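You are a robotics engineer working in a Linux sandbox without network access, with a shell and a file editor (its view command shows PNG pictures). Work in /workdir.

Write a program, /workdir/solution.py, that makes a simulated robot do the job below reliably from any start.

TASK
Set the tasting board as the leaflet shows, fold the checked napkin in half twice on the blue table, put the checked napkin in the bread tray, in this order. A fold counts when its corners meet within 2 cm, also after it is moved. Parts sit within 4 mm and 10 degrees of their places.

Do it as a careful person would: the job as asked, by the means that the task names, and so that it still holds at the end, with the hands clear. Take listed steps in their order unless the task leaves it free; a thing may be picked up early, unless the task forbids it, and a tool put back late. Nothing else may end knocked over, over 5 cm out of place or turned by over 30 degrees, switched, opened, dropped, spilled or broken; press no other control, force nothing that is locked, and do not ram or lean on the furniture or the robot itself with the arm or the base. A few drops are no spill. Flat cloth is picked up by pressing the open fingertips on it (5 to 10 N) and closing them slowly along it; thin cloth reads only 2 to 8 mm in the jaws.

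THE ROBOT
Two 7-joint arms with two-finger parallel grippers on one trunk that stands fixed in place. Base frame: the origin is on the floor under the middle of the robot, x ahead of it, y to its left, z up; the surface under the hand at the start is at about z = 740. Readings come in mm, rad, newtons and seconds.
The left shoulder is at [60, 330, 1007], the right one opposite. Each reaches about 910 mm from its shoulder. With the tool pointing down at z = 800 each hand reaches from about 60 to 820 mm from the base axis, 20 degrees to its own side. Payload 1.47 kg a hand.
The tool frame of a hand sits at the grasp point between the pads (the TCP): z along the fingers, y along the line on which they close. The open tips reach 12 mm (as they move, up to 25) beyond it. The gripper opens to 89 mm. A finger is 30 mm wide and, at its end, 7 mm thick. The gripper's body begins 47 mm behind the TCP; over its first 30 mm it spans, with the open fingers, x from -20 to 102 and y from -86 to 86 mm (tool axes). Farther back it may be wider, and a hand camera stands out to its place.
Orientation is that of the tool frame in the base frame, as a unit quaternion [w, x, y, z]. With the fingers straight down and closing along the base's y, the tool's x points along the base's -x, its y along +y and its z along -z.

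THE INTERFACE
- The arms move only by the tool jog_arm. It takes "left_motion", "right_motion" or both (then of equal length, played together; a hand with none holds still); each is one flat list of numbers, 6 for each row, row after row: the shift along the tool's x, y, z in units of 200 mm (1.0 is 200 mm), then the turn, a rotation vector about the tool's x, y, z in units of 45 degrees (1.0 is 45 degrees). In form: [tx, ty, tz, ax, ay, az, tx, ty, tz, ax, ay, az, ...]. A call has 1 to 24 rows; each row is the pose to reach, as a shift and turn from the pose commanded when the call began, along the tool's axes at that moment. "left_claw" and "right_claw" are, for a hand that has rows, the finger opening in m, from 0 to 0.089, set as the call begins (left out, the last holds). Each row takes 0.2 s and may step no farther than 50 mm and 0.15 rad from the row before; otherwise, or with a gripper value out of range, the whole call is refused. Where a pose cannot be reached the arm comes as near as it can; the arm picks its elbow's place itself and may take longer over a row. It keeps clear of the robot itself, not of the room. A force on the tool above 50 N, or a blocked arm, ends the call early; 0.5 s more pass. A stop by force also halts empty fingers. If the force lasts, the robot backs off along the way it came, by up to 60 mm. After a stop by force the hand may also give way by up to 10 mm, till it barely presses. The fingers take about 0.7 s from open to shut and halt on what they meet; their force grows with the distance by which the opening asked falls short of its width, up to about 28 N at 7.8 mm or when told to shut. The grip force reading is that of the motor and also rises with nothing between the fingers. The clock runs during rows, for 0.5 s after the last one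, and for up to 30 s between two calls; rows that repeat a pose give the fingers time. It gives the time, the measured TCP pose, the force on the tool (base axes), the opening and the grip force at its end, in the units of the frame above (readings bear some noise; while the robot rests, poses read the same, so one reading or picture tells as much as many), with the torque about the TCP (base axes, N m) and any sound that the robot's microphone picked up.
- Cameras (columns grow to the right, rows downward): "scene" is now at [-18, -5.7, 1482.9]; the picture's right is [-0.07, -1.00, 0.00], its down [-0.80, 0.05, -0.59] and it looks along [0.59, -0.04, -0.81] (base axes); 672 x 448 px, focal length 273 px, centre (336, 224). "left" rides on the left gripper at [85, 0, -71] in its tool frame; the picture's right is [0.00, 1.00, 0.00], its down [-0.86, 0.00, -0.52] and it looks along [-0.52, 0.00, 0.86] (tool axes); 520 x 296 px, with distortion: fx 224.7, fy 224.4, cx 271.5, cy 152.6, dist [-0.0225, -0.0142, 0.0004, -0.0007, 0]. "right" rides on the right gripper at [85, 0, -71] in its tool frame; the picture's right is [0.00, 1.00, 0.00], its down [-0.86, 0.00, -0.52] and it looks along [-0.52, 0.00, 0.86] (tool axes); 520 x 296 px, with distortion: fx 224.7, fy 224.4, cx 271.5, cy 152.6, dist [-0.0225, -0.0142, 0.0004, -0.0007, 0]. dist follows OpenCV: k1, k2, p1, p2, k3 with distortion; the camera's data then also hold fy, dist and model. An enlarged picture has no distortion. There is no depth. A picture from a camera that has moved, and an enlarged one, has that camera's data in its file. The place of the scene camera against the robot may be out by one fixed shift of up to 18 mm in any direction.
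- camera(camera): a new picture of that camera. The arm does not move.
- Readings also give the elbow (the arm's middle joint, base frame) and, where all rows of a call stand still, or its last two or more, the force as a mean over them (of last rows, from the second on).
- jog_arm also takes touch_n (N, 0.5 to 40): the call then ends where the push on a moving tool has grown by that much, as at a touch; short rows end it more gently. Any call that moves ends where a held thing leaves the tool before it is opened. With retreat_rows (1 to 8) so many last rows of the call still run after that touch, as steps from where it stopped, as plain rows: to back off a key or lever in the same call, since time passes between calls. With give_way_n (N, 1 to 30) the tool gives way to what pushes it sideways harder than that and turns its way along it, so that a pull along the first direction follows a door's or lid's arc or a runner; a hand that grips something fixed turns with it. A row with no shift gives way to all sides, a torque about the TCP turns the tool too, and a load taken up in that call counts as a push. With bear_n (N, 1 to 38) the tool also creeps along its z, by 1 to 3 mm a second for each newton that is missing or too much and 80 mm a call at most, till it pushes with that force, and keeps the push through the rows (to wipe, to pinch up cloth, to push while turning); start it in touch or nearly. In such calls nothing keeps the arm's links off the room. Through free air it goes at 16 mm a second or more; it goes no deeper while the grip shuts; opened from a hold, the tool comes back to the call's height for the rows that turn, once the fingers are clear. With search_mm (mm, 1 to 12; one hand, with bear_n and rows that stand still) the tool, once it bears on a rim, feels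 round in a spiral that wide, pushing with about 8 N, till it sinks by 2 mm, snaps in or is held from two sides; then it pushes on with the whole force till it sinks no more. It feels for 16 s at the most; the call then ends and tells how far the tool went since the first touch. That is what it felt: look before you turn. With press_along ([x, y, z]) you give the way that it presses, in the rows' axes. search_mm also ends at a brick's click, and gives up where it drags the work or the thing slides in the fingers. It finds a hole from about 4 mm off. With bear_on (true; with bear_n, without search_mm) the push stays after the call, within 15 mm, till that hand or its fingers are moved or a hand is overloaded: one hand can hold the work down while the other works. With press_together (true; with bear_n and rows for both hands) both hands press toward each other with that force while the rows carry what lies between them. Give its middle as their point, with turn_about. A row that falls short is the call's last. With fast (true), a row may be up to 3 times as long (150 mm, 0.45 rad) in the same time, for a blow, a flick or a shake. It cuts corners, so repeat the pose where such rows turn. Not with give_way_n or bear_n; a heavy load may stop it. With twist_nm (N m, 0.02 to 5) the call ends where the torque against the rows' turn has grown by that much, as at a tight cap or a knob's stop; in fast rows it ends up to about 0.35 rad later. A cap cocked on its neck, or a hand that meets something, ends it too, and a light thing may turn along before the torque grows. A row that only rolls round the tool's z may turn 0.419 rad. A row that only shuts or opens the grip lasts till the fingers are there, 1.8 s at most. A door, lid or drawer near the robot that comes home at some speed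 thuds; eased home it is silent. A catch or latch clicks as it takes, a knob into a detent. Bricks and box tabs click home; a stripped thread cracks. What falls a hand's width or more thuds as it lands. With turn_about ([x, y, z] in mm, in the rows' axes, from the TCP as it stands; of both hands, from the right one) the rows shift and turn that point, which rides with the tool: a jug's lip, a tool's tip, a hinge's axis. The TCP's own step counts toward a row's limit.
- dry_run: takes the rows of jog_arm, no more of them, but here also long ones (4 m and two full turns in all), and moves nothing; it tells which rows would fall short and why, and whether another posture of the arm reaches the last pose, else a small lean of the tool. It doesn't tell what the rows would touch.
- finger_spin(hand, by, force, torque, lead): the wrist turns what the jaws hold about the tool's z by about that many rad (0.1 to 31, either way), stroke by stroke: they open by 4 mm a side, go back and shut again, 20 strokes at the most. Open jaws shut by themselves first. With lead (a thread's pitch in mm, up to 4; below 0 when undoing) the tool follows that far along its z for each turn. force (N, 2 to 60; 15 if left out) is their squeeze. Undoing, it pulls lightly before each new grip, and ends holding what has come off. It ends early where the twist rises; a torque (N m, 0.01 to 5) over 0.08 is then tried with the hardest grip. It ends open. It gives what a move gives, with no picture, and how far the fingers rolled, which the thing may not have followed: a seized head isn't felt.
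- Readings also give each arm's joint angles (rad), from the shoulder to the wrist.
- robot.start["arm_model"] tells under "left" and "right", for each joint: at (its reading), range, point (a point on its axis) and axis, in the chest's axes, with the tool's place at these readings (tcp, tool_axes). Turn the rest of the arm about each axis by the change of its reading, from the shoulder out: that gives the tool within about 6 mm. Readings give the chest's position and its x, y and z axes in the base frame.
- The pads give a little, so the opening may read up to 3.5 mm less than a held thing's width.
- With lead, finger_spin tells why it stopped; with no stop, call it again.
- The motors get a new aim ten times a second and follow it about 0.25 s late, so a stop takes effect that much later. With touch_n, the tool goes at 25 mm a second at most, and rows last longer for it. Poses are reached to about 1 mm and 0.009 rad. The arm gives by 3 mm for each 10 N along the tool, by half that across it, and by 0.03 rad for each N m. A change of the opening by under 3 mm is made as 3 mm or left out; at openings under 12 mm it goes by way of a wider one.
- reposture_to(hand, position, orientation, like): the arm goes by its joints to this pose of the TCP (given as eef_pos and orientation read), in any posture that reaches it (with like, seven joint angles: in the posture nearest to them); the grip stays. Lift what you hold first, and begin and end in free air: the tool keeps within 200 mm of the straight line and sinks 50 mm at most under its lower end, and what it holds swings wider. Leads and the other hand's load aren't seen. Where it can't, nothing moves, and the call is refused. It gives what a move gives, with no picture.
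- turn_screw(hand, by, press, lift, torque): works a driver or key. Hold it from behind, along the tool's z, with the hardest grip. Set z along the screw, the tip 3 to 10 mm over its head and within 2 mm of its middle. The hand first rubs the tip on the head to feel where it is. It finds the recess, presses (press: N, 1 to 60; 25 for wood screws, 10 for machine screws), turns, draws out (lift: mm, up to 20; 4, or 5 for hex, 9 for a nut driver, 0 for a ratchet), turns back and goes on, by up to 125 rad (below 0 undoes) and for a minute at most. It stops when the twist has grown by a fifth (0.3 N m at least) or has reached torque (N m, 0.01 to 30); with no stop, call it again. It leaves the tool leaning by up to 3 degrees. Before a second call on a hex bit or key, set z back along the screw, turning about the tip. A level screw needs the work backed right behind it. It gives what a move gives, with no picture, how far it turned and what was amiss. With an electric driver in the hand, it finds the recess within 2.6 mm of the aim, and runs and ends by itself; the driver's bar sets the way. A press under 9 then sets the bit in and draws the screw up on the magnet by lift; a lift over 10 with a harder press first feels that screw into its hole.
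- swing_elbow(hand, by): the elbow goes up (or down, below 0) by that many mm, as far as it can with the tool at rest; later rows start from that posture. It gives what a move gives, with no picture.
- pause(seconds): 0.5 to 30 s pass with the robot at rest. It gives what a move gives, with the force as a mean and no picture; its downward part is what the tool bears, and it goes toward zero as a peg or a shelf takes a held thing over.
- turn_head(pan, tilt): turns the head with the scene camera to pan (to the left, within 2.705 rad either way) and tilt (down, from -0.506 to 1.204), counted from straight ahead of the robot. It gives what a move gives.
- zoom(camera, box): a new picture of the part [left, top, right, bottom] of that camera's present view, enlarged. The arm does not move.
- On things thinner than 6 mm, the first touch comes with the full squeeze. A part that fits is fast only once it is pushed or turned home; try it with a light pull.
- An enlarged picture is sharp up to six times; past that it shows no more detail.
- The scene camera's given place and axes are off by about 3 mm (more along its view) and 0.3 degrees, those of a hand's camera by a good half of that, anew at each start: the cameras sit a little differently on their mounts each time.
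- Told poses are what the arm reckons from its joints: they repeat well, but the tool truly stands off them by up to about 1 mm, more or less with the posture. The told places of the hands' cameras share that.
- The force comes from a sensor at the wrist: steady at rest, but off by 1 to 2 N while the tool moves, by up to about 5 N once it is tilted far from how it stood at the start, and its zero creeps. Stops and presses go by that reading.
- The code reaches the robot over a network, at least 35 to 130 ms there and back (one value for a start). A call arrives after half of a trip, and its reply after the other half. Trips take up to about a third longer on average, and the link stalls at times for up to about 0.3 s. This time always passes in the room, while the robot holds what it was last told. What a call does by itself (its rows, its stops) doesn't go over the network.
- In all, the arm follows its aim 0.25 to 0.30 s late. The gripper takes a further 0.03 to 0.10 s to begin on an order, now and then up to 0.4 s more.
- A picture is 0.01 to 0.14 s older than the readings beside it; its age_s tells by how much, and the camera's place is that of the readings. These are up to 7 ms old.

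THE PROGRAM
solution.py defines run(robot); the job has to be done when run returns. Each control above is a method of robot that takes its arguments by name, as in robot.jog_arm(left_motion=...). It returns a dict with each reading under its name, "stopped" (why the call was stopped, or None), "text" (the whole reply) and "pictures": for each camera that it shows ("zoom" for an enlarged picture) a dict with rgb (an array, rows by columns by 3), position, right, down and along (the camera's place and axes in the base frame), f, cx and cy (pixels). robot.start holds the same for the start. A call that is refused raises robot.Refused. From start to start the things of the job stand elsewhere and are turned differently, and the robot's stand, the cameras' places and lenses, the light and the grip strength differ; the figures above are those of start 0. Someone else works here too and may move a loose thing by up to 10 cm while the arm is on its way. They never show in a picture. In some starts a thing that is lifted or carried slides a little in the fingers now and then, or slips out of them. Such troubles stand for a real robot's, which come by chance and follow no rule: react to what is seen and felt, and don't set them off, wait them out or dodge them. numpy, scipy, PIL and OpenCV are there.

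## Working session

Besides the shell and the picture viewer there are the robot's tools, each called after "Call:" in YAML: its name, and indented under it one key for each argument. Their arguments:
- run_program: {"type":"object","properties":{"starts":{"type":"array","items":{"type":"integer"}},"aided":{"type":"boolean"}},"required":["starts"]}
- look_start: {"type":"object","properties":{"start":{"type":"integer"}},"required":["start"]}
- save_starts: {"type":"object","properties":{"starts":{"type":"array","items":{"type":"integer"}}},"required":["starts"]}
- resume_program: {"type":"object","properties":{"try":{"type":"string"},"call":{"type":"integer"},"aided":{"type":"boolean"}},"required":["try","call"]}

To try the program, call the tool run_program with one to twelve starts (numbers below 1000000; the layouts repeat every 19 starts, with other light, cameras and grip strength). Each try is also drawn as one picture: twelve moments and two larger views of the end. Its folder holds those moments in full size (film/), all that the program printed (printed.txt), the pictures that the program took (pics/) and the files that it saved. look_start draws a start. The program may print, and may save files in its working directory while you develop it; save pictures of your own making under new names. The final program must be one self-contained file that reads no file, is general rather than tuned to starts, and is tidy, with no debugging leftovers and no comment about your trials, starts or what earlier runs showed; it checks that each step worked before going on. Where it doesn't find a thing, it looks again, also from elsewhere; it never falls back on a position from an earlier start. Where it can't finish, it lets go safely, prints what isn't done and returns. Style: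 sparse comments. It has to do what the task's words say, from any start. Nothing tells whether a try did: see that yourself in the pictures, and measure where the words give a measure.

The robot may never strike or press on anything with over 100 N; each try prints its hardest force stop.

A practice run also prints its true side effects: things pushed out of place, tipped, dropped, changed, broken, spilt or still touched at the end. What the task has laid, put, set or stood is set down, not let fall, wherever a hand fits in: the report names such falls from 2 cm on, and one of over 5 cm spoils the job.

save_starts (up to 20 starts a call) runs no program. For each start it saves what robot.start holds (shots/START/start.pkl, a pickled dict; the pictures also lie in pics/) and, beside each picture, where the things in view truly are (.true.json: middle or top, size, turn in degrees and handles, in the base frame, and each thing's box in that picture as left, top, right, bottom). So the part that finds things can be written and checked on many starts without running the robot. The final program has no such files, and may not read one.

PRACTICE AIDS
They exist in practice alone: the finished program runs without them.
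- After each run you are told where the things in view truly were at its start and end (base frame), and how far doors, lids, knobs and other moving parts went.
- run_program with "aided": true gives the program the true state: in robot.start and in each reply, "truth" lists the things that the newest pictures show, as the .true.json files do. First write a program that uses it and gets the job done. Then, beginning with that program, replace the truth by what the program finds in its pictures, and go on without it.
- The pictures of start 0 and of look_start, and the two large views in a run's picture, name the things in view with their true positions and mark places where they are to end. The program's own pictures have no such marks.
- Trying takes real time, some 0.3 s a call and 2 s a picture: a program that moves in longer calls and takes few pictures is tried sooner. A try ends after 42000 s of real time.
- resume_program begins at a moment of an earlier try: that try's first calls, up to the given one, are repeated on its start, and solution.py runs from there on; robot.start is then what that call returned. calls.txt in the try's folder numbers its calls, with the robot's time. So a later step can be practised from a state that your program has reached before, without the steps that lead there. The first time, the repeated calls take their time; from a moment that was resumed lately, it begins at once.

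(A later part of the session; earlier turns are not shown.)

```bash
cd /workdir && cat src/board.py
```

```text
# ---------------------------------------------------------------- setting the board

CLEAR = 915.0


def low_route(survey, start, goal, obstacles, wary=2.5, own=70):
    """Points for the foot of a carried thing: low, and over bare table if it can be, so that a slip does no harm.

    An obstacle is a middle, the distance to keep from it and the height of its top.
    What the survey shows within `own` of the start is the thing itself.
    """
    cells, bare = survey.points[::5, ::5], survey.bare[::5, ::5]
    raised = (survey.board.distance(cells) < 35) | (bare < 26) & (apart(cells, start) >= own)
    height = np.where(raised, BOARD_TOP, TABLE)
    for centre, radius, top in obstacles:
        near = apart(cells, centre) < min(radius, apart(centre, start) - 8, apart(centre, goal) - 8)
        height[near] = np.maximum(height[near], top)
    cost = 1 + wary * np.clip(1 - bare / 45, 0, 1) + np.maximum(height - BOARD_TOP, 0) / 8 + survey.leaflet[::5, ::5]
    index = np.arange(cost.size).reshape(cost.shape)
    links = [(index[1:-1, 1:-1].ravel(), np.roll(index, (i, j), (0, 1))[1:-1, 1:-1].ravel(), math.hypot(i, j))
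             for i, j in itertools.product((-1, 0, 1), repeat=2) if i or j]
    a, b, w = (np.concatenate(v) for v in zip(*[(a, b, d * cost.ravel()[b]) for a, b, d in links]))
    cells = cells.reshape(-1, 3)
    first, last = (np.argmin(np.linalg.norm((cells - p)[:, :2], axis=1)) for p in (start, goal))
    before = dijkstra(sparse.csr_matrix((w, (a, b)), (cost.size,) * 2), indices=first, return_predecessors=True)[1]
    chain = [last]
    while before[chain[0]] >= 0:
        chain.insert(0, before[chain[0]])
    route = np.vstack([start, start, cells[chain[1:-1]], goal, goal])
    route[1:-1] = ndimage.uniform_filter1d(route, 3, axis=0)[1:-1]
    route[:, 2] = ndimage.maximum_filter1d(height.ravel()[[first, first, *chain[1:-1], last, last]], 5) + 14
    return route


def carry_along(arms, route, yaw, below, turn_at=0):
    """Takes the point `below` the TCP along the route, turning to `yaw` at one of its points."""
    before = arms.pose(R)[3]
    poses = [within_reach(R, p, before, below) for p in route[:turn_at + 1]]
    arms.follow({R: poses + [within_reach(R, p, yaw, below) for p in route[turn_at:]]}, step=15)


def settle(arms, goal, below=0.0):
    """Goes to a pose, and on till the readings put the point `below` the TCP in its place."""
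    arms.move({R: goal}, rest=1)
    for _ in range(3):
        error = goal[:3] - arms.tcp(R) + below * (axes(goal) - arms.tool(R))[:, 2]
        if np.linalg.norm(error) < 0.25:
            break
        arms.shift_by([R], error, rest=1)


def rise(arms):
    arms.move({R: within_reach(R, at_height(arms.tcp(R), max(CLEAR, arms.tcp(R)[2])), arms.pose(R)[3])})


def travel(arms, p, yaw, opening):
    rise(arms)
    arms.move({R: within_reach(R, at_height(p, CLEAR), yaw)}, {R: opening})


def camera_room(survey, p, yaw):
    """How far the hand's camera keeps from the leaflet, and the wrist from its stop; negative if they do not."""
    housing = [p - 105 * heading(yaw) + s * heading(yaw + PI / 2) for s in (-35, 35)]
    return min(15 - survey.value(survey.leaflet, housing).max() / 2, 100 * (2.75 - abs(wrap(yaw - middle_yaw(p)))))


def board_yaw(survey, p):
    """The yaw at which the jaws close across the board at p."""
    yaws = [wrist_yaw(survey.board.angle + a, p) for a in (0, PI)]
    return max(yaws, key=lambda yaw: camera_room(survey, p, yaw) + math.cos(yaw) - 0.7 * math.sin(yaw))


def refit_board(arms, view, board, wells, slots):
    """The board by the part of the hand's picture that lies above the fingers; None if it is not there."""
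    view.rgb = view.rgb[:int(view.project(arms.tcp(R) + arms.tool(R) @ [15, 0, 25])[1])]
    board, count = board.fitted(view, (8, 3, 2), wells, slots)
    return board if count >= 20 else None


def press_down(arms, goal, depth, below):
    """Lowers what is held from `goal` till it bears. Returns the depth still missing and where it bears."""
    settle(arms, goal, below)
    force, torque = arms.force(R), arms.torque(R)
    arms.shift_by([R], (depth + 8) * axes(goal)[:, 2], touch_n=2.5, step=4)
    arms.shift_by([R], [0, 0, 0], rest=4, bear_n=4)
    force, torque = arms.force(R) - force, arms.torque(R) - torque
    contact = (np.cross(UP, torque) - below * at_height(force, 0)) / max(force[2], 1)
    return depth - (goal[2] - arms.tcp(R)[2]), contact


def back_up(arms, z):
    arms.move({R: shifted(arms.pose(R), (z - arms.tcp(R)[2]) * UP)}, step=6)


def glass_yaw(survey, glass, wanted):
    """The yaw nearest to `wanted` at which the open fingers and the camera have room at this glass."""
    others = [(g, 28) for g in survey.glasses if apart(g, glass) > 30]
    others += [(top + u * heading(angle), 4) for top, angle in survey.cards.values() for u in (-20, 0, 20)]

    def room(yaw):
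        gaps = [math.hypot(max(abs((p - glass) @ heading(yaw)) - 15, 0),
                           max(abs((p - glass) @ heading(yaw + PI / 2)) - 50, 0)) - r for p, r in others]
        return min(gaps + [camera_room(survey, glass, yaw), 8])

    return max((wrist_yaw(wanted + a, glass) for a in span(-PI, PI, PI / 18)),
               key=lambda yaw: room(yaw) - 0.5 * abs(yaw - wanted))


def pick_glass(arms, rim, yaw, levels):
    """Grips a glass that stands on one of these levels from above. Returns its rim's middle."""
    travel(arms, rim, yaw, 72)
    for _ in range(3):
        arms.move({R: within_reach(R, rim + 50 * UP, yaw)}, rest=1)
        view = arms.look(R, rim, 50)
        rims = [r for z in levels for r in find_rims(view, at_height(rim, z + RIM_HEIGHT), 20)]
        rim = fit_rim(view, max(rims, key=lambda r: r[0])[1], 5, 7) if rims else None
        if rim is None:
            break
        if apart(rim, arms.tcp(R)) < 5:
            arms.move({R: within_reach(R, rim + 30 * UP, yaw)})
            if arms.move({R: within_reach(R, rim - 5 * UP, yaw)}, touch_n=4):
                break
            arms.grip({R: 42})
            if 46 < arms.width(R) < 57:
                return rim
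            arms.grip({R: 72})
            break
    raise Failed("the glass is not where it was")


def rim_in_hand(arms, view, expected):
    """The middle of the held glass's rim in tool axes."""
    for slid in (0, 8, 16):
        rim = fit_rim(view, arms.tcp(R) + arms.tool(R) @ (expected + slid * UP), 7, 0)
        if rim is not None and arms.width(R) > 46:
            return (rim - arms.tcp(R)) @ arms.tool(R)
    raise Failed("the glass is not in the hand")


def seat_glass(arms, goal, below):
    """Lowers the held glass into the well under it, moving away from wherever it bears on the rim."""
    for allowed in (2, 2, 2, 3, 3, 5, 5):
        missing, contact = press_down(arms, goal, BOARD_TOP + 4 - SEAT, below)
        if missing < allowed:
            return
        back_up(arms, goal[2])
        goal = shifted(goal, -unit(contact) * (1.5 if missing < 8 else 2.5))
    raise Failed("the glass does not go into its well")


def place_glass(arms, survey, filled):
    """Stands one more glass in a well. Returns the number of that well."""
    board = survey.board
    empty = [k for k in range(4) if k not in filled]
    survey.search(arms, lambda: survey.loose_glasses(filled))
    loose = survey.loose_glasses(filled)
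    glass, k = min(itertools.product(loose, empty), key=lambda pair: apart(pair[0], board.wells[pair[1]]))
    yaw = board_yaw(survey, board.wells[k])
    levels = [TABLE] if board.distance(glass) > 10 else [SEAT, BOARD_TOP]
    rim = pick_glass(arms, glass, glass_yaw(survey, glass, yaw), levels)
    gripped = (rim - arms.tcp(R)) @ arms.tool(R)
    first_seen = rim_in_hand(arms, arms.look(R), gripped)
    others = [g for g in loose if g is not glass] + [board.wells[j] for j in filled]
    obstacles = [(g, 80, SEAT + 90) for g in others]
    obstacles += [(top + u * heading(angle), 44, top[2]) for top, angle in survey.cards.values() for u in (-20, 0, 20)]
    route = low_route(survey, rim, board.wells[k], obstacles)
    edge = max(1, int(np.argmax([board.distance(p) < 60 for p in route])))
    held, way_back = gripped, route[:0]
    try:
        for leg in (route[:edge], route[edge:]):
            room = [min([apart(p, g) for g in others] + [80]) for p in leg]
            carry_along(arms, leg, yaw, held[2] + RIM_HEIGHT, int(np.argmax(room)))
            way_back = np.vstack([leg[::-1], way_back])
            arms.shift_by([R], [0, 0, 0])
            view = arms.look(R)
            held = gripped + rim_in_hand(arms, view, first_seen) - first_seen
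            seen = refit_board(arms, view, board, empty, range(4))
            board = seen or board
        if not seen:
            raise Failed("the board is not where it was")
        below = held[2] + RIM_HEIGHT
        goal = within_reach(R, board.wells[k] + 4 * UP + held[0] * heading(yaw), wrap(board.angle, yaw, PI), below)
        seat_glass(arms, goal, below)
    except Failed:
        if len(way_back) and arms.width(R) > 46:
            carry_along(arms, way_back, arms.pose(R)[3], held[2] + RIM_HEIGHT)
        raise
    arms.grip({R: 66})
    arms.move({R: shifted(arms.pose(R), 62 * UP)}, rest=1)
    expected = at_height(board.wells[k], SEAT + RIM_HEIGHT)
    rim = fit_rim(arms.look(R, expected, 40), expected, 7, 5)
    if rim is None or np.linalg.norm(rim - expected) > 4.5:
        raise Failed("the glass does not stand in its well")
    return k


def hand_room(survey, route, yaw):
    """How far the hand's body keeps from the glasses and the leaflet while the fingertips are on the table."""
    offsets = np.reshape(survey.board.wells, (-1, 1, 3)) - route
    gaps = np.hypot(np.maximum(np.abs(offsets @ heading(yaw) + 41) - 61, 0),
                    np.maximum(np.abs(offsets @ heading(yaw + PI / 2)) - 55, 0))
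    return min(gaps.min() - 28, *(camera_room(survey, p, yaw) + 5 for p in route))


def roomy_yaw(survey, route, yaws):
    return max((wrist_yaw(yaw, route[0]) for yaw in yaws),
               key=lambda yaw: min(hand_room(survey, np.array(route), yaw), 15) - abs(yaw - PI))


def clear_spot(survey, colour):
    """A place on the bare table with room for a leaning hand to its left and right."""
    cells, bare = survey.points[::5, ::5], survey.bare[::5, ::5]
    bare = np.where(apart(cells, survey.cards[colour][0]) < 60, np.maximum(bare, 30), bare)
    room = np.minimum(2 * bare, 80)
    for p in [top for c, (top, _) in survey.cards.items() if c != colour] + survey.board.wells + survey.board.slots:
        offset = p - cells
        room = np.minimum(room, np.hypot(offset[..., 0], offset[..., 1] - offset[..., 1].clip(-150, 230)) - 10)
    return cells.reshape(-1, 3)[np.argmax(room - apart(cells, [480, -300]) / 8)]


def look_at_card(arms, survey, near, colour):
    """The middle of a fallen card as seen from above and, if it lies flat and free, its exact pose."""
    for _ in range(3):
        yaw = roomy_yaw(survey, [near], span(0, 6.2, PI / 12))
        travel(arms, near, yaw, 54)
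        arms.move({R: within_reach(R, at_height(near + 40 * heading(yaw), 880), yaw)}, rest=1)
        view = arms.look(R, at_height(near, TABLE), 70)
        face = card_face(view, near, colour)
        if face is None:
            break
        if apart(face.mean(0), near) < 25:
            return face.mean(0), fit_flat_card(view, face, colour)
        near = face.mean(0)
    raise Failed(f"the {colour} card is not where it was")


def route_on_table(survey, start, goal):
    return low_route(survey, start, goal, [(well, 90, SEAT + 90) for well in survey.board.wells], wary=30)


def drag_card(arms, survey, middle, spot):
    """Draws a fallen card into the open under the shut fingertips."""
    route = route_on_table(survey, middle, spot)
    yaw = roomy_yaw(survey, route, span(0, 6.2, PI / 12))
    travel(arms, middle, yaw, 0)
    arms.move({R: within_reach(R, at_height(middle, SEAT + 95), yaw, 25)})
    if not arms.move({R: within_reach(R, at_height(middle, TABLE - 5), yaw, 25)}, touch_n=2.5) or arms.tcp(R)[2] > 815:
        raise Failed("the fallen card is out of reach")
    arms.shift_by([R], [0, 0, 0], rest=4, bear_n=4)
    for leg in np.array_split(route, math.ceil(len(route) / 10)):
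        z = arms.tcp(R)[2] + 25 * arms.tool(R)[2, 2]
        arms.follow({R: [within_reach(R, at_height(p, z), yaw, 25) for p in leg]}, step=6, bear_n=4)


def grip_edges(arms, goal):
    """Takes a flat card by its side edges with the fingertips on the table."""
    arms.move({R: shifted(goal, 50 * UP)}, {R: 54})
    arms.touch_down({R: goal})
    arms.shift_by([R], [0, 0, 0], rest=3, bear_n=2)
    arms.shift_by([R], 1.0 * UP)
    arms.grip({R: 36})
    if arms.width(R) < 39:
        raise Failed("the card is not in the hand")


def lay_card_ready(arms, survey, colour):
    """Brings a fallen card to a clear spot, flat and with its top to the left. Returns its pose."""
    near, spot = survey.cards[colour][0], clear_spot(survey, colour)
    for _ in range(6):
        middle, flat = look_at_card(arms, survey, near, colour)
        if flat and apart(middle, spot) < 15 and abs(wrap(flat[1] - PI / 2)) < 0.15:
            return flat
        yaw = flat and roomy_yaw(survey, [middle], [flat[1], flat[1] + PI])
        if flat and hand_room(survey, middle[None], yaw) > 12:
            travel(arms, middle, yaw, 54)
            grip_edges(arms, fingertips_at(at_height(flat[0], TABLE), yaw, 54))
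            height = arms.tcp(R)[2]
            route = route_on_table(survey, middle, spot)
            arms.follow({R: [pose(at_height(p, height + 12), yaw) for p in route]}, step=15)
            arms.move({R: pose(arms.tcp(R), wrist_yaw(yaw + PI / 2 - flat[1], spot))})
            arms.shift_by([R], -14 * UP, touch_n=2.5)
            arms.grip({R: 54})
        else:
            drag_card(arms, survey, middle, spot)
        near = spot
    raise Failed(f"the {colour} card cannot be laid flat")


def stand_card(arms, middle, angle):
    """Takes a flat card with a leaning hand and tips it upright. Returns its top edge and direction."""
    up = heading(angle)
    goal = fingertips_at(at_height(middle, TABLE), angle, 54, -up[:2])
    travel(arms, middle, angle, 54)
    arms.move({R: shifted(goal, 130 * UP)})
    grip_edges(arms, goal)
    now, held = arms.pose(R), (middle - 1.5 * UP - arms.tcp(R)) @ arms.tool(R)
    turning = [shifted(now, np.r_[0, 0, 0, 0, a * up[:2]]) for a in np.linspace(0, PI / 2, 14)]
    arms.follow({R: [pose(middle + 35 * UP - axes(P) @ held, P[3], P[4:]) for P in turning]}, step=15, rest=2)
    arms.shift_by([R], -20 * UP, touch_n=2, step=3)
    arms.shift_by([R], [0, 0, 0], rest=4, bear_n=2)
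    arms.grip({R: 56})
    arms.shift_by([R], 70 * UP, step=15)
    return at_height(middle, TABLE + CARD_HEIGHT), angle - PI / 2


def find_standing_card(arms, top, angle, colour, yaw):
    """Centres the hand over a card. Returns its top edge and direction, or None if it does not stand there."""
    travel(arms, top, yaw, 22)
    for height in (870, 845, 845, 845):
        arms.move({R: within_reach(R, at_height(top, height), wrap(angle, yaw, PI))}, rest=1)
        view = arms.look(R, top, 40)
        face, found = card_face(view, top, colour), fit_card(view, top, angle, colour)
        if not found or face is not None and len(face) > 1100:
            return None
        if height < 870 and apart(found[0], top) < 1.5 and abs(found[1] - angle) < 0.03:
            return found
        top, angle = found
    return None


def pick_card(arms, survey, colour, turn):
    """Grips a card by its faces, standing it up first if it has fallen. Returns the middle of its top edge.

    A card in the rack is taken with the hand turned by `turn` against it, so that its front stays in front.
    """
    top, angle = survey.cards[colour]
    in_rack = abs(wrap(angle, -PI / 2, PI) + PI / 2) < 0.4
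    yaw = wrist_yaw(wrap(angle, -PI / 2, PI) + turn, top) if in_rack else wrap(angle, middle_yaw(top), PI)
    found = find_standing_card(arms, top, angle, colour, yaw)
    if not found:
        top, angle = stand_card(arms, *lay_card_ready(arms, survey, colour))
        found = find_standing_card(arms, top, angle, colour, wrap(angle, middle_yaw(top), PI))
    if found:
        top, yaw = found[0], wrap(found[1], arms.pose(R)[3], PI)
        settle(arms, within_reach(R, top + 36 * UP, yaw))
        if not arms.move({R: within_reach(R, top + 8 * UP, yaw)}, touch_n=4):
            arms.grip({R: 0})
            if 1.2 < arms.width(R) < 5:
                return top
        arms.grip({R: 22})
    raise Failed(f"the {colour} card is not where it was")


def slot_in(arms, goal, depth, below):
    """Lowers the held card into the slot under it, feeling for the slot if it bears on the rim."""
    along, across = heading(goal[3]), heading(goal[3] + PI / 2)
    for u, v in ((0, 0), (0, 0.8), (0, -0.8), (1.3, 0), (-1.3, 0), (1.3, 1), (-1.3, 1), (1.3, -1), (-1.3, -1)):
        if press_down(arms, shifted(goal, u * along + v * across), depth, below)[0] < 5:
            return
        back_up(arms, goal[2])
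    raise Failed("the card does not go into its slot")


def insert_card(arms, board, k, yaw, below):
    """Stands the held card on the wood beside its slot, looks, and moves it over into the slot."""
    arms.move({R: within_reach(R, board.slots[k] + 7 * board.front + 14 * UP, yaw, below)}, rest=1)
    board = refit_board(arms, arms.look(R), board, [], range(k, 4)) or board
    beside = within_reach(R, board.slots[k] + 7 * board.front + 12 * UP, wrap(board.angle, yaw, PI), below)
    slid = press_down(arms, beside, 12, below)[0]
    if abs(slid) > 2:
        arms.grip({R: 12})
        arms.grip({R: 0})
    below += slid
    foot, outward = at_height(arms.tcp(R) + below * arms.tool(R)[:, 2], BOARD_TOP), -heading(arms.pose(R)[3])
    try:
        shift, turn = card_to_slot(arms.look(R, foot + 22 * outward, 22), foot, outward, board, k)
        goal = shifted(arms.pose(R), np.r_[shift + 3.5 * UP, turn])
    finally:
        back_up(arms, arms.tcp(R)[2] + 3.5)
    slot_in(arms, goal, BOARD_TOP + 2.5 - SEAT, below)
    return board


def look_at_slot(arms, board, k):
    """The top edge of the card in the k-th slot, or None, and whether it is home; the hand is over that slot."""
    top = at_height(board.slots[k], SEAT + CARD_HEIGHT)
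    arms.move({R: within_reach(R, top + 48 * UP, arms.pose(R)[3])})
    arms.grip({R: 22}, rest=1)
    found = fit_card(arms.look(R, top, 35), top, board.angle, list(CARDS)[k])
    return found, bool(found) and abs((found[0] - top) @ board.along) < 5 and apart(found[0], top) < 10


def place_card(arms, survey, k, again):
    """Stands the k-th card in the k-th slot, with the face that was to the front still to the front."""
    board, colour = survey.board, list(CARDS)[k]
    yaw = board_yaw(survey, board.slots[k])
    if again:
        travel(arms, board.slots[k], yaw, 22)
        found, home = look_at_slot(arms, board, k)
        if home:
            return
        if found and apart(found[0], board.slots[k]) < 15:
            survey.cards[colour] = found
    survey.search(arms, lambda: colour in survey.cards)
    top = pick_card(arms, survey, colour, yaw - board.angle)
    home, below = arms.pose(R), arms.tcp(R)[2] - top[2] + CARD_HEIGHT
    obstacles = [(well, 56, SEAT + 90) for well in board.wells]
    obstacles += [(p + u * heading(a), 32, SEAT + CARD_HEIGHT) for u in (-20, 0, 20) for p, a in
                  [(s, board.angle) for s in board.slots[:k]] + [survey.cards[c] for c in list(CARDS)[k + 1:] if c in survey.cards]]
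    route = low_route(survey, top, board.slots[k] + 7 * board.front, obstacles, own=0)
    arms.shift_by([R], 18 * UP, step=6)
    room = [min([apart(p, o[0]) for o in obstacles] + [50]) for p in route]
    carry_along(arms, route, yaw, below, int(np.argmax(room)))
    try:
        board = insert_card(arms, board, k, yaw, below)
    except Failed:
        if arms.width(R) > 1.2:
            carry_along(arms, route[::-1], home[3], below, len(route) - 1 - int(np.argmax(room)))
            slot_in(arms, shifted(home, 17 * UP), 17, below)
            arms.grip({R: 22})
        raise
    arms.grip({R: 13})
    if not look_at_slot(arms, board, k)[1]:
        raise Failed(f"the {colour} card does not stand in its slot")


def attempt(arms, step, tries=4):
    """Runs a step, and again after a failure; the step is told how often it has failed."""
    for failures in range(tries):
        try:
            return step(failures)
        except (Failed, arms.robot.Refused) as problem:
            make_safe(arms)
            if failures == tries - 1:
                raise Failed(str(problem))
            print(f"{problem}; trying again")


def make_safe(arms):
    """Sets down whatever the hands hold, and raises them."""
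    for h in HANDS:
        if arms.holds(h):
            if arms.move({h: shifted(arms.pose(h), (TABLE + 15 - arms.tcp(h)[2]) * UP)}, touch_n=3):
                arms.grip({h: min(arms.width(h) + 14, 89)})
        elif not arms.asked[h]:
            arms.grip({h: 24})
        arms.shift_by([h], max(CLEAR - arms.tcp(h)[2], 0) * UP, give_way_n=25)


def set_board(arms):
    def survey():
        nonlocal board
        seen = Survey(arms, board)
        board = seen.board
        return seen

    def calibrate(_):
        seen = survey()
        near = board.centre - 70 * X
        travel(arms, near, wrist_yaw(1.5 * PI, near), 89)
        arms.shift_by([R], [0, 0, 0], rest=3)
        close, count = board.fitted(arms.look(R), (25, 12, 5, 2))
        if count < 60:
            raise Failed("the board is not where it was")
        arms.calibrate_scene(seen.view, board.wells + board.slots, close.wells + close.slots)

    board, filled = None, []
    attempt(arms, calibrate)
    for _ in range(4):
        filled.append(attempt(arms, lambda _: place_glass(arms, survey(), filled)))
    for k in range(4):
        attempt(arms, lambda failures: place_card(arms, survey(), k, failures), 5)
```

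```bash
cd /workdir && cat src/sight.py
```

```text
# ---------------------------------------------------------------- seeing the board and its parts

BOARD_SIZE, BOARD_TOP, SEAT = (296.0, 108.0), 762.0, 749.0
PLACES = (-108.0, -36.0, 36.0, 108.0)
RIM_RADIUS, RIM_HEIGHT = 24.8, 86.3
CARD_WIDTH, CARD_HEIGHT, RACK_SEAT = 44.0, 50.0, 745.0
CARDS = {"white": (0, 0.3, 0.7), "yellow": (0.3, 1, -0.8), "red": (1, -1, 0), "green": (-0.75, 1, -0.25)}


def is_table(rgb):
    r, g, b = channels(rgb)
    return (b > 1.3 * r) & (b > 1.15 * g)


def blobs(mask, least):
    labels = ndimage.label(mask)[0]
    return [labels == i for i in 1 + np.flatnonzero(np.bincount(labels.ravel())[1:] > least)]


def hull(mask):
    filled = np.zeros(mask.shape, np.uint8)
    if mask.any():
        cv2.fillConvexPoly(filled, cv2.convexHull(cv2.findNonZero(mask.astype(np.uint8))), 1)
    return filled > 0


def table_top(rgb):
    """The table with all that stands on it, in a picture from above."""
    blue = ndimage.binary_opening(is_table(rgb), iterations=2)
    return hull(np.any([np.zeros_like(blue)] + blobs(blue, blue.sum() / 20), 0))


def has_colour(rgb, colour):
    r, g, b = channels(rgb)
    if colour == "white":
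        return (r < 1.14 * g) & (b > 0.79 * g) & (b < 1.12 * g) & (g > 72)
    if colour == "yellow":
        return (b < 0.47 * g) & (r > g) & (r < 1.42 * g) & (g > 50)
    if colour == "red":
        return (r > 2.15 * g) & (r > 50)
    return (g > 1.1 * r) & (g > 1.2 * b)


def fit_edges(view, centre, angle, marks, reaches, play=0.5):
    """Shifts and turns a model till its marks lie on edges; also counts those that do.

    A mark is a point, its outward normal and the mix of log colours that rises across it.
    """
    points, normals, mixes = (np.array(m, float) for m in zip(*marks))
    for reach in reaches:
        turn = Rotation.from_rotvec(angle * UP)
        p, n, steps = turn.apply(points), turn.apply(normals), span(-reach, reach, 0.2)
        colours = np.log(view.sample(centre + p[:, None] + steps[:, None] * n[:, None]) + 6)
        rise = ndimage.gaussian_filter1d((colours * mixes[:, None]).sum(2), 3, axis=1, order=1)
        clear = (rise.max(1) > 0.015) & view.sees(centre + p, 4)
        if clear.sum() < 12:
            return centre, angle, 0
        found = np.array([peak(r) for r in rise]) * 0.2 - reach
        change, good = robust_solve(np.c_[n[:, :2], np.cross(p, n)[:, 2]][clear], found[clear], play)
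        centre, angle = centre + [*change[:2], 0], angle + change[2]
    return centre, angle, good.sum()


def outline_marks(view, centre, angle, size):
    """Marks on the silhouette of a wooden block that stands on the table, its top's middle at `centre`."""
    marks = []
    for n, t, depth, length in ((X, Y, *size), (-X, Y, *size), (Y, X, *size[::-1]), (-Y, X, *size[::-1])):
        facing = (view.eye - centre) @ heading(angle + bearing(n)) > depth / 2
        edge = n * depth / 2 + facing * (TABLE - centre[2]) * UP
        marks += [(edge + s * t, n, [-0.5, 0, 0.5]) for s in span(24 - length / 2, length / 2 - 24, 6)]
    return marks


def find_block(view, size, top, name):
    """Middle and turn of the wooden block of that size on the blue table."""
    points = grid((top + TABLE) / 2 * UP, X, span(100, 1000, 4), Y, span(-850, 850, 4))
    rgb = view.sample(points)
    r, g, b = channels(rgb)
    wood = ((r > 1.3 * b) & (g > 1.08 * b) & (r < 2.2 * g) & table_top(rgb)).astype(np.float32)
    table = is_table(rgb).astype(np.float32)
    offsets = grid(np.zeros(3), X, span(-220, 220, 4), Y, span(-220, 220, 4))
    best = (0.0, None, None)
    for angle in span(0, PI, PI / 45):
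        out = np.max([np.abs(offsets @ heading(angle + a)) - s / 2 for a, s in zip((0, PI / 2), size)], 0)
        inside, band = (m.astype(np.float32) / m.sum() for m in (out < 0, (out > 6) & (out < 26)))
        score = cv2.filter2D(wood, -1, inside - band) + 0.3 * cv2.filter2D(table, -1, band)
        if score.max() > best[0]:
            best = (score.max(), at_height(points.reshape(-1, 3)[score.argmax()], top), angle)
    if best[0] < 0.55:
        raise Failed(f"the {name} is not in sight")
    return best[1:]


class Board:
    """The tasting board: `along` runs from the first place to the last, `front` to the slots."""

    def __init__(self, centre, angle):
        self.centre, self.angle = centre, angle
        self.along, self.front = heading(angle), heading(angle - PI / 2)
        self.wells = [centre + u * self.along - 16 * self.front for u in PLACES]
        self.slots = [centre + u * self.along + 40 * self.front for u in PLACES]

    def distance(self, p):
        """How far p is outside the board's outline."""
        return np.max([abs((p - self.centre) @ a) - s / 2 for a, s in zip((self.along, self.front), BOARD_SIZE)], 0)

    def fitted(self, view, reaches, wells=range(4), slots=range(4)):
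        """The board set on its outline and on those wells and slots, and how well it fits."""
        dark = [1 / 3] * 3
        marks = outline_marks(view, self.centre, self.angle, BOARD_SIZE)
        for k in wells:
            marks += [([PLACES[k], 16, 0] + 23.5 * heading(a), heading(a), dark) for a in span(0, 6.1, PI / 14)]
        for k, s in itertools.product(slots, (-1, 1)):
            marks += [([PLACES[k] + u, s * 2.25 - 40, 0], s * Y, dark) for u in span(-20, 20, 2.5)]
            marks += [([PLACES[k] + s * 23, v - 40, 0], s * X, dark) for v in span(-1.2, 1.2, 0.3)]
        centre, angle, count = fit_edges(view, self.centre, self.angle, marks, reaches)
        return Board(centre, angle), count


def goldness(rgb):
    return np.log((rgb[..., 1] + 6) / (rgb[..., 2] + 6))


def find_rims(view, centre, radius):
    """Clearness and middle of the level gold rims at the height of `centre`, the clearest first."""
    steps = span(-radius - 30, radius + 30)
    points = grid(centre, X, steps, Y, steps)
    gold = cv2.GaussianBlur(goldness(view.sample(points)), (0, 0), 0.6)
    score = np.zeros_like(gold)
    for a in span(0, 6.2, PI / 20):
        inner, on, outer = (np.roll(gold, -np.round((RIM_RADIUS + d) * heading(a)[:2]).astype(int), (0, 1))
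                            for d in (-3.5, 0, 3.5))
        score += np.clip(on - np.maximum(inner, outer), -0.05, 0.1) / 4
    score = cv2.GaussianBlur(score, (0, 0), 0.5)[30:-30, 30:-30]
    points, rims = points[30:-30, 30:-30], []
    while score.max() > 0.25:
        rims.append((score.max(), points.reshape(-1, 3)[score.argmax()]))
        score[np.linalg.norm(points - rims[-1][1], axis=2) < 35] = 0
    return rims


def fit_rim(view, centre, reach, tolerance):
    """The middle of the rim near `centre`, or None. Its size tells if it is at another height."""
    height = centre[2]
    normals = np.array([heading(a) for a in span(0, 6.2, PI / 36)])
    for reach in (reach, 3.0, 2.0):
        steps = span(-reach - 3, reach + 3, 0.2)
        gold = goldness(view.sample(centre + (RIM_RADIUS + steps)[:, None] * normals[:, None]))
        ridge = -ndimage.gaussian_filter1d(gold, 5, axis=1, order=2)[:, 15:-15]
        clear = (ridge.max(1) > 0.001) & view.sees(centre + (RIM_RADIUS + reach) * normals, 4)
        if clear.sum() < 20:
            return None
        found = np.array([peak(r) for r in ridge]) * 0.2 - reach
        change, good = robust_solve(np.c_[normals[:, :2], np.ones(len(found))][clear], found[clear], 0.5)
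        centre = view.eye + (centre + [*change[:2], 0] - view.eye) * RIM_RADIUS / (RIM_RADIUS + change[2])
    if abs(centre[2] - height) < tolerance:
        centre = view.at_height(centre, height)
    return centre if good.sum() >= 24 else None


def standing_card(view, patch):
    """The middle and direction of the top edge of an upright card that covers these points of the table."""
    top = RACK_SEAT + CARD_HEIGHT
    middle = view.at_height(patch.mean(0), top - 17)
    upright = view.at_height(middle + 17 * UP, patch[0, 2]) - view.at_height(middle - 17 * UP, patch[0, 2])
    spread = 12 * np.cov(patch[:, :2].T) - np.outer(upright[:2], upright[:2])
    return at_height(middle, top), bearing(np.linalg.eigh(spread)[1][:, 1])


def fit_card(view, top, angle, colour):
    """The middle and direction of a standing card's top edge, seen edge-on from above; or None."""
    def level(along, across):
        points = grid(top, heading(away), along, heading(away + PI / 2), across)
        return np.log(view.sample(points) + 6) @ CARDS[colour]

    away, fall = wrap(angle, bearing(top - view.eye), PI), -np.array(CARDS[colour])
    sides = [([u, s * 1.5, 0], s * Y, fall) for s in (-1, 1) for u in span(-16, 14, 2)]
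    end = [([CARD_WIDTH / 2, v, 0], X, fall) for v in span(-0.8, 0.8, 0.2)]
    across = ndimage.gaussian_filter1d(level(span(-12, 8), span(-15, 15, 0.5)).mean(0), 2)
    top = top + (peak(across) / 2 - 15) * heading(away + PI / 2)
    top, away, _ = fit_edges(view, top, away, sides, (3,), 1.2)
    along = level(span(0, 45, 0.5), span(-0.5, 0.5, 0.5)).mean(1)
    top = top + (np.argmax(along < np.median(along[:16]) - 0.25) / 2 - CARD_WIDTH / 2) * heading(away)
    top, away, count = fit_edges(view, top, away, sides + end, (2.5, 2), 1.2)
    return (top, wrap(away, angle, PI)) if count >= 24 else None


def card_face(view, near, colour):
    """The points of the table's level at which a picture shows the card's colour."""
    points = grid(at_height(near, TABLE + 3), X, span(-70, 70), Y, span(-70, 70))
    mask = ndimage.binary_opening(has_colour(view.sample(points), colour), iterations=2)
    patches = [points[m] for m in blobs(ndimage.binary_closing(mask, iterations=2), 300)]
    return min(patches, key=lambda p: apart(p.mean(0), near)) if patches else None


def fit_flat_card(view, face, colour):
    """The middle of a card that lies flat on the bare table and the way to its top, where the print is; or None."""
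    fall = -np.array(CARDS[colour])
    marks = [([s * CARD_HEIGHT / 2, v, 0], s * X, fall) for s in (-1, 1) for v in span(-18, 18, 3)]
    marks += [([u, s * CARD_WIDTH / 2, 0], s * Y, fall) for s in (-1, 1) for u in span(-18, 18, 3)]
    turn = math.radians(cv2.minAreaRect(face[:, :2].astype(np.float32))[2])
    fits = [fit_edges(view, face.mean(0), turn + a, marks, (7, 3, 2)) for a in (0, PI / 2)]
    middle, angle, count = max(fits, key=lambda fit: fit[2])
    up, side = heading(angle), heading(angle + PI / 2)
    around = is_table(view.sample(grid(middle, up, span(-30, 30, 3), side, [-40, -30, 30, 40])))
    if count < 32 or around.mean() < 0.8:
        return None
    face = np.log(view.sample(grid(middle, up, span(-21, 21, 0.5), side, span(-18, 18, 0.5))) + 6)
    ink = np.square(face - np.median(face, (0, 1))).sum((1, 2))
    return middle, angle + (PI if ink[:42].sum() > ink[43:].sum() else 0)


def stripe_end(view, p, along, mix, play):
    """The end of a level stripe of card thickness that runs back from near p, within `play` to the side."""
    across, us, vs = np.cross(UP, along), span(-16, 10, 0.2), span(-play - 2.6, play + 2.6, 0.2)
    level = np.log(view.sample(grid(p, along, us, across, vs)) + 20) @ mix
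    rise = ndimage.gaussian_filter1d(level[10:45].mean(0), 2, order=1)
    side = 13 + peak(rise[5:-21] - rise[21:-5])
    fall = -ndimage.gaussian_filter1d(level[:, round(side) - 3:round(side) + 4].mean(1), 2, order=1)
    if fall.max() < 0.02:
        raise Failed("the card is not beside its slot")
    return p + (us[0] + 0.2 * peak(fall)) * along + (vs[0] + 0.2 * side) * across


def card_to_slot(view, foot, outward, board, k):
    """The shift and turn that take a card, which stands on the wood beside its slot, over that slot.

    Both are measured at their ends that face the camera; `outward` points that way along the card.
    """
    front = [([u, -BOARD_SIZE[1] / 2, 0], -Y, [-0.5, 0, 0.5]) for u in span(-144, 144, 1.5)]
    board = Board(*fit_edges(view, board.centre, board.angle, front, (6, 2))[:2])
    turn = wrap(board.angle - bearing(outward), 0, PI)
    along = heading(bearing(outward) + turn)
    card = stripe_end(view, foot + CARD_WIDTH / 2 * outward, outward, list(CARDS.values())[k], 3)
    slot = stripe_end(view, board.slots[k] + 23 * along, along, [-0.5, -0.5, 0], 0)
    return (slot - 23 * along) - (card - CARD_WIDTH / 2 * outward), turn


def find_board(view, before):
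    """The board in a picture from afar, the same way round as before."""
    centre, angle = find_block(view, BOARD_SIZE, BOARD_TOP, "board")
    guesses = [Board(centre, angle), Board(centre, angle + PI)]
    if before:
        guesses = [Board(centre, wrap(angle, before.angle, PI)), before]
    board, count = max((g.fitted(view, (12, 5, 2)) for g in guesses), key=lambda fit: fit[1])
    if count < (50 if before else 110):
        raise Failed("the board is not in sight")
    return board


class Survey:
    """The right half of the table: the board, the glasses, the cards and the room between them."""

    def __init__(self, arms, board=None):
        arms.park([R], {R: 1.5 * PI})
        self.middle = middle = np.array([500.0, -360.0, TABLE])
        self.view = view = arms.look("scene", [middle, middle + 100 * UP], 320, tiles=2)
        self.board = arms.find(lambda picture: find_board(picture, board), R, middle[1], view)
        self.points = grid(middle, X, span(-380, 380, 2), Y, span(-380, 380, 2))
        rgb = view.sample(self.points)
        self.bare = 2 * ndimage.distance_transform_edt(ndimage.binary_closing(is_table(rgb), iterations=2))
        self.table = table_top(rgb)
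        napkin = Cloth(view, middle, 380, 2.0)
        self.free = ~(ndimage.binary_dilation(napkin.mask, iterations=4) & (napkin.area > 4000))
        behind = self.points[..., 0] > self.board.centre[0] - 60
        paper = has_colour(rgb, "white") & self.table & self.free & behind & ~self.through_glasses(view)
        paper = largest(ndimage.binary_closing(ndimage.binary_opening(paper, iterations=2), iterations=5))
        paper = hull(paper) & (paper.sum() > 1200)
        self.leaflet = 2 * ndimage.distance_transform_edt(paper)
        self.free &= ~ndimage.binary_dilation(paper, iterations=3)
        self.glasses, self.cards = [], {}
        self.add(view)

    def through_glasses(self, view):
        heights = span(SEAT, SEAT + 90, 10)
        return np.any([apart(view.at_height(self.points, z), well) < 31 for z in heights for well in self.board.wells], 0)

    def add(self, view):
        """Notes the glasses and cards in a picture that are not known yet."""
        for _, rim in find_rims(view, self.middle + RIM_HEIGHT * UP, 380):
            raised = view.at_height(rim, SEAT + RIM_HEIGHT)
            rim = raised if self.board.distance(raised) < 0 else rim
            if len(self.glasses) < 4 and all(apart(rim, g) > 40 for g in self.glasses):
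                self.glasses.append(rim)
        rgb = view.sample(self.points)
        for colour in CARDS.keys() - self.cards.keys():
            mask = has_colour(rgb, colour) & self.free
            if colour == "white":
                mask &= ~self.through_glasses(view)
            mask = ndimage.binary_opening(ndimage.binary_closing(mask, iterations=2), iterations=2)
            patches = [m for m in blobs(mask, 60) if m.sum() < 900 and self.table[m].all()]
            if patches:
                patch = self.points[max(patches, key=lambda m: np.sum(rgb[m].max(1) - 80 * (colour == "white")))]
                self.cards[colour] = standing_card(view, patch)

    def loose_glasses(self, filled):
        return [g for g in self.glasses if all(apart(g, self.board.wells[k]) > 35 for k in filled)]

    def search(self, arms, found):
        """Goes over the table with the hand's camera till `found` holds."""
        for x, y in ((350, -560), (350, -400), (350, -240), (620, -240), (620, -400), (620, -560)):
            if found():
                return
            rise(arms)
            arms.move({R: within_reach(R, np.array([x, y, 990.0]), 1.5 * PI)}, {R: 89}, rest=2)
            self.add(arms.look(R))
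        if not found():
            raise Failed("a glass or card is not in sight")

    def value(self, image, p):
        index = (np.asarray(p) - self.points[0, 0])[..., :2] / 2
        return ndimage.map_coordinates(image, np.moveaxis(np.atleast_2d(index), -1, 0), order=1, mode="nearest")
```

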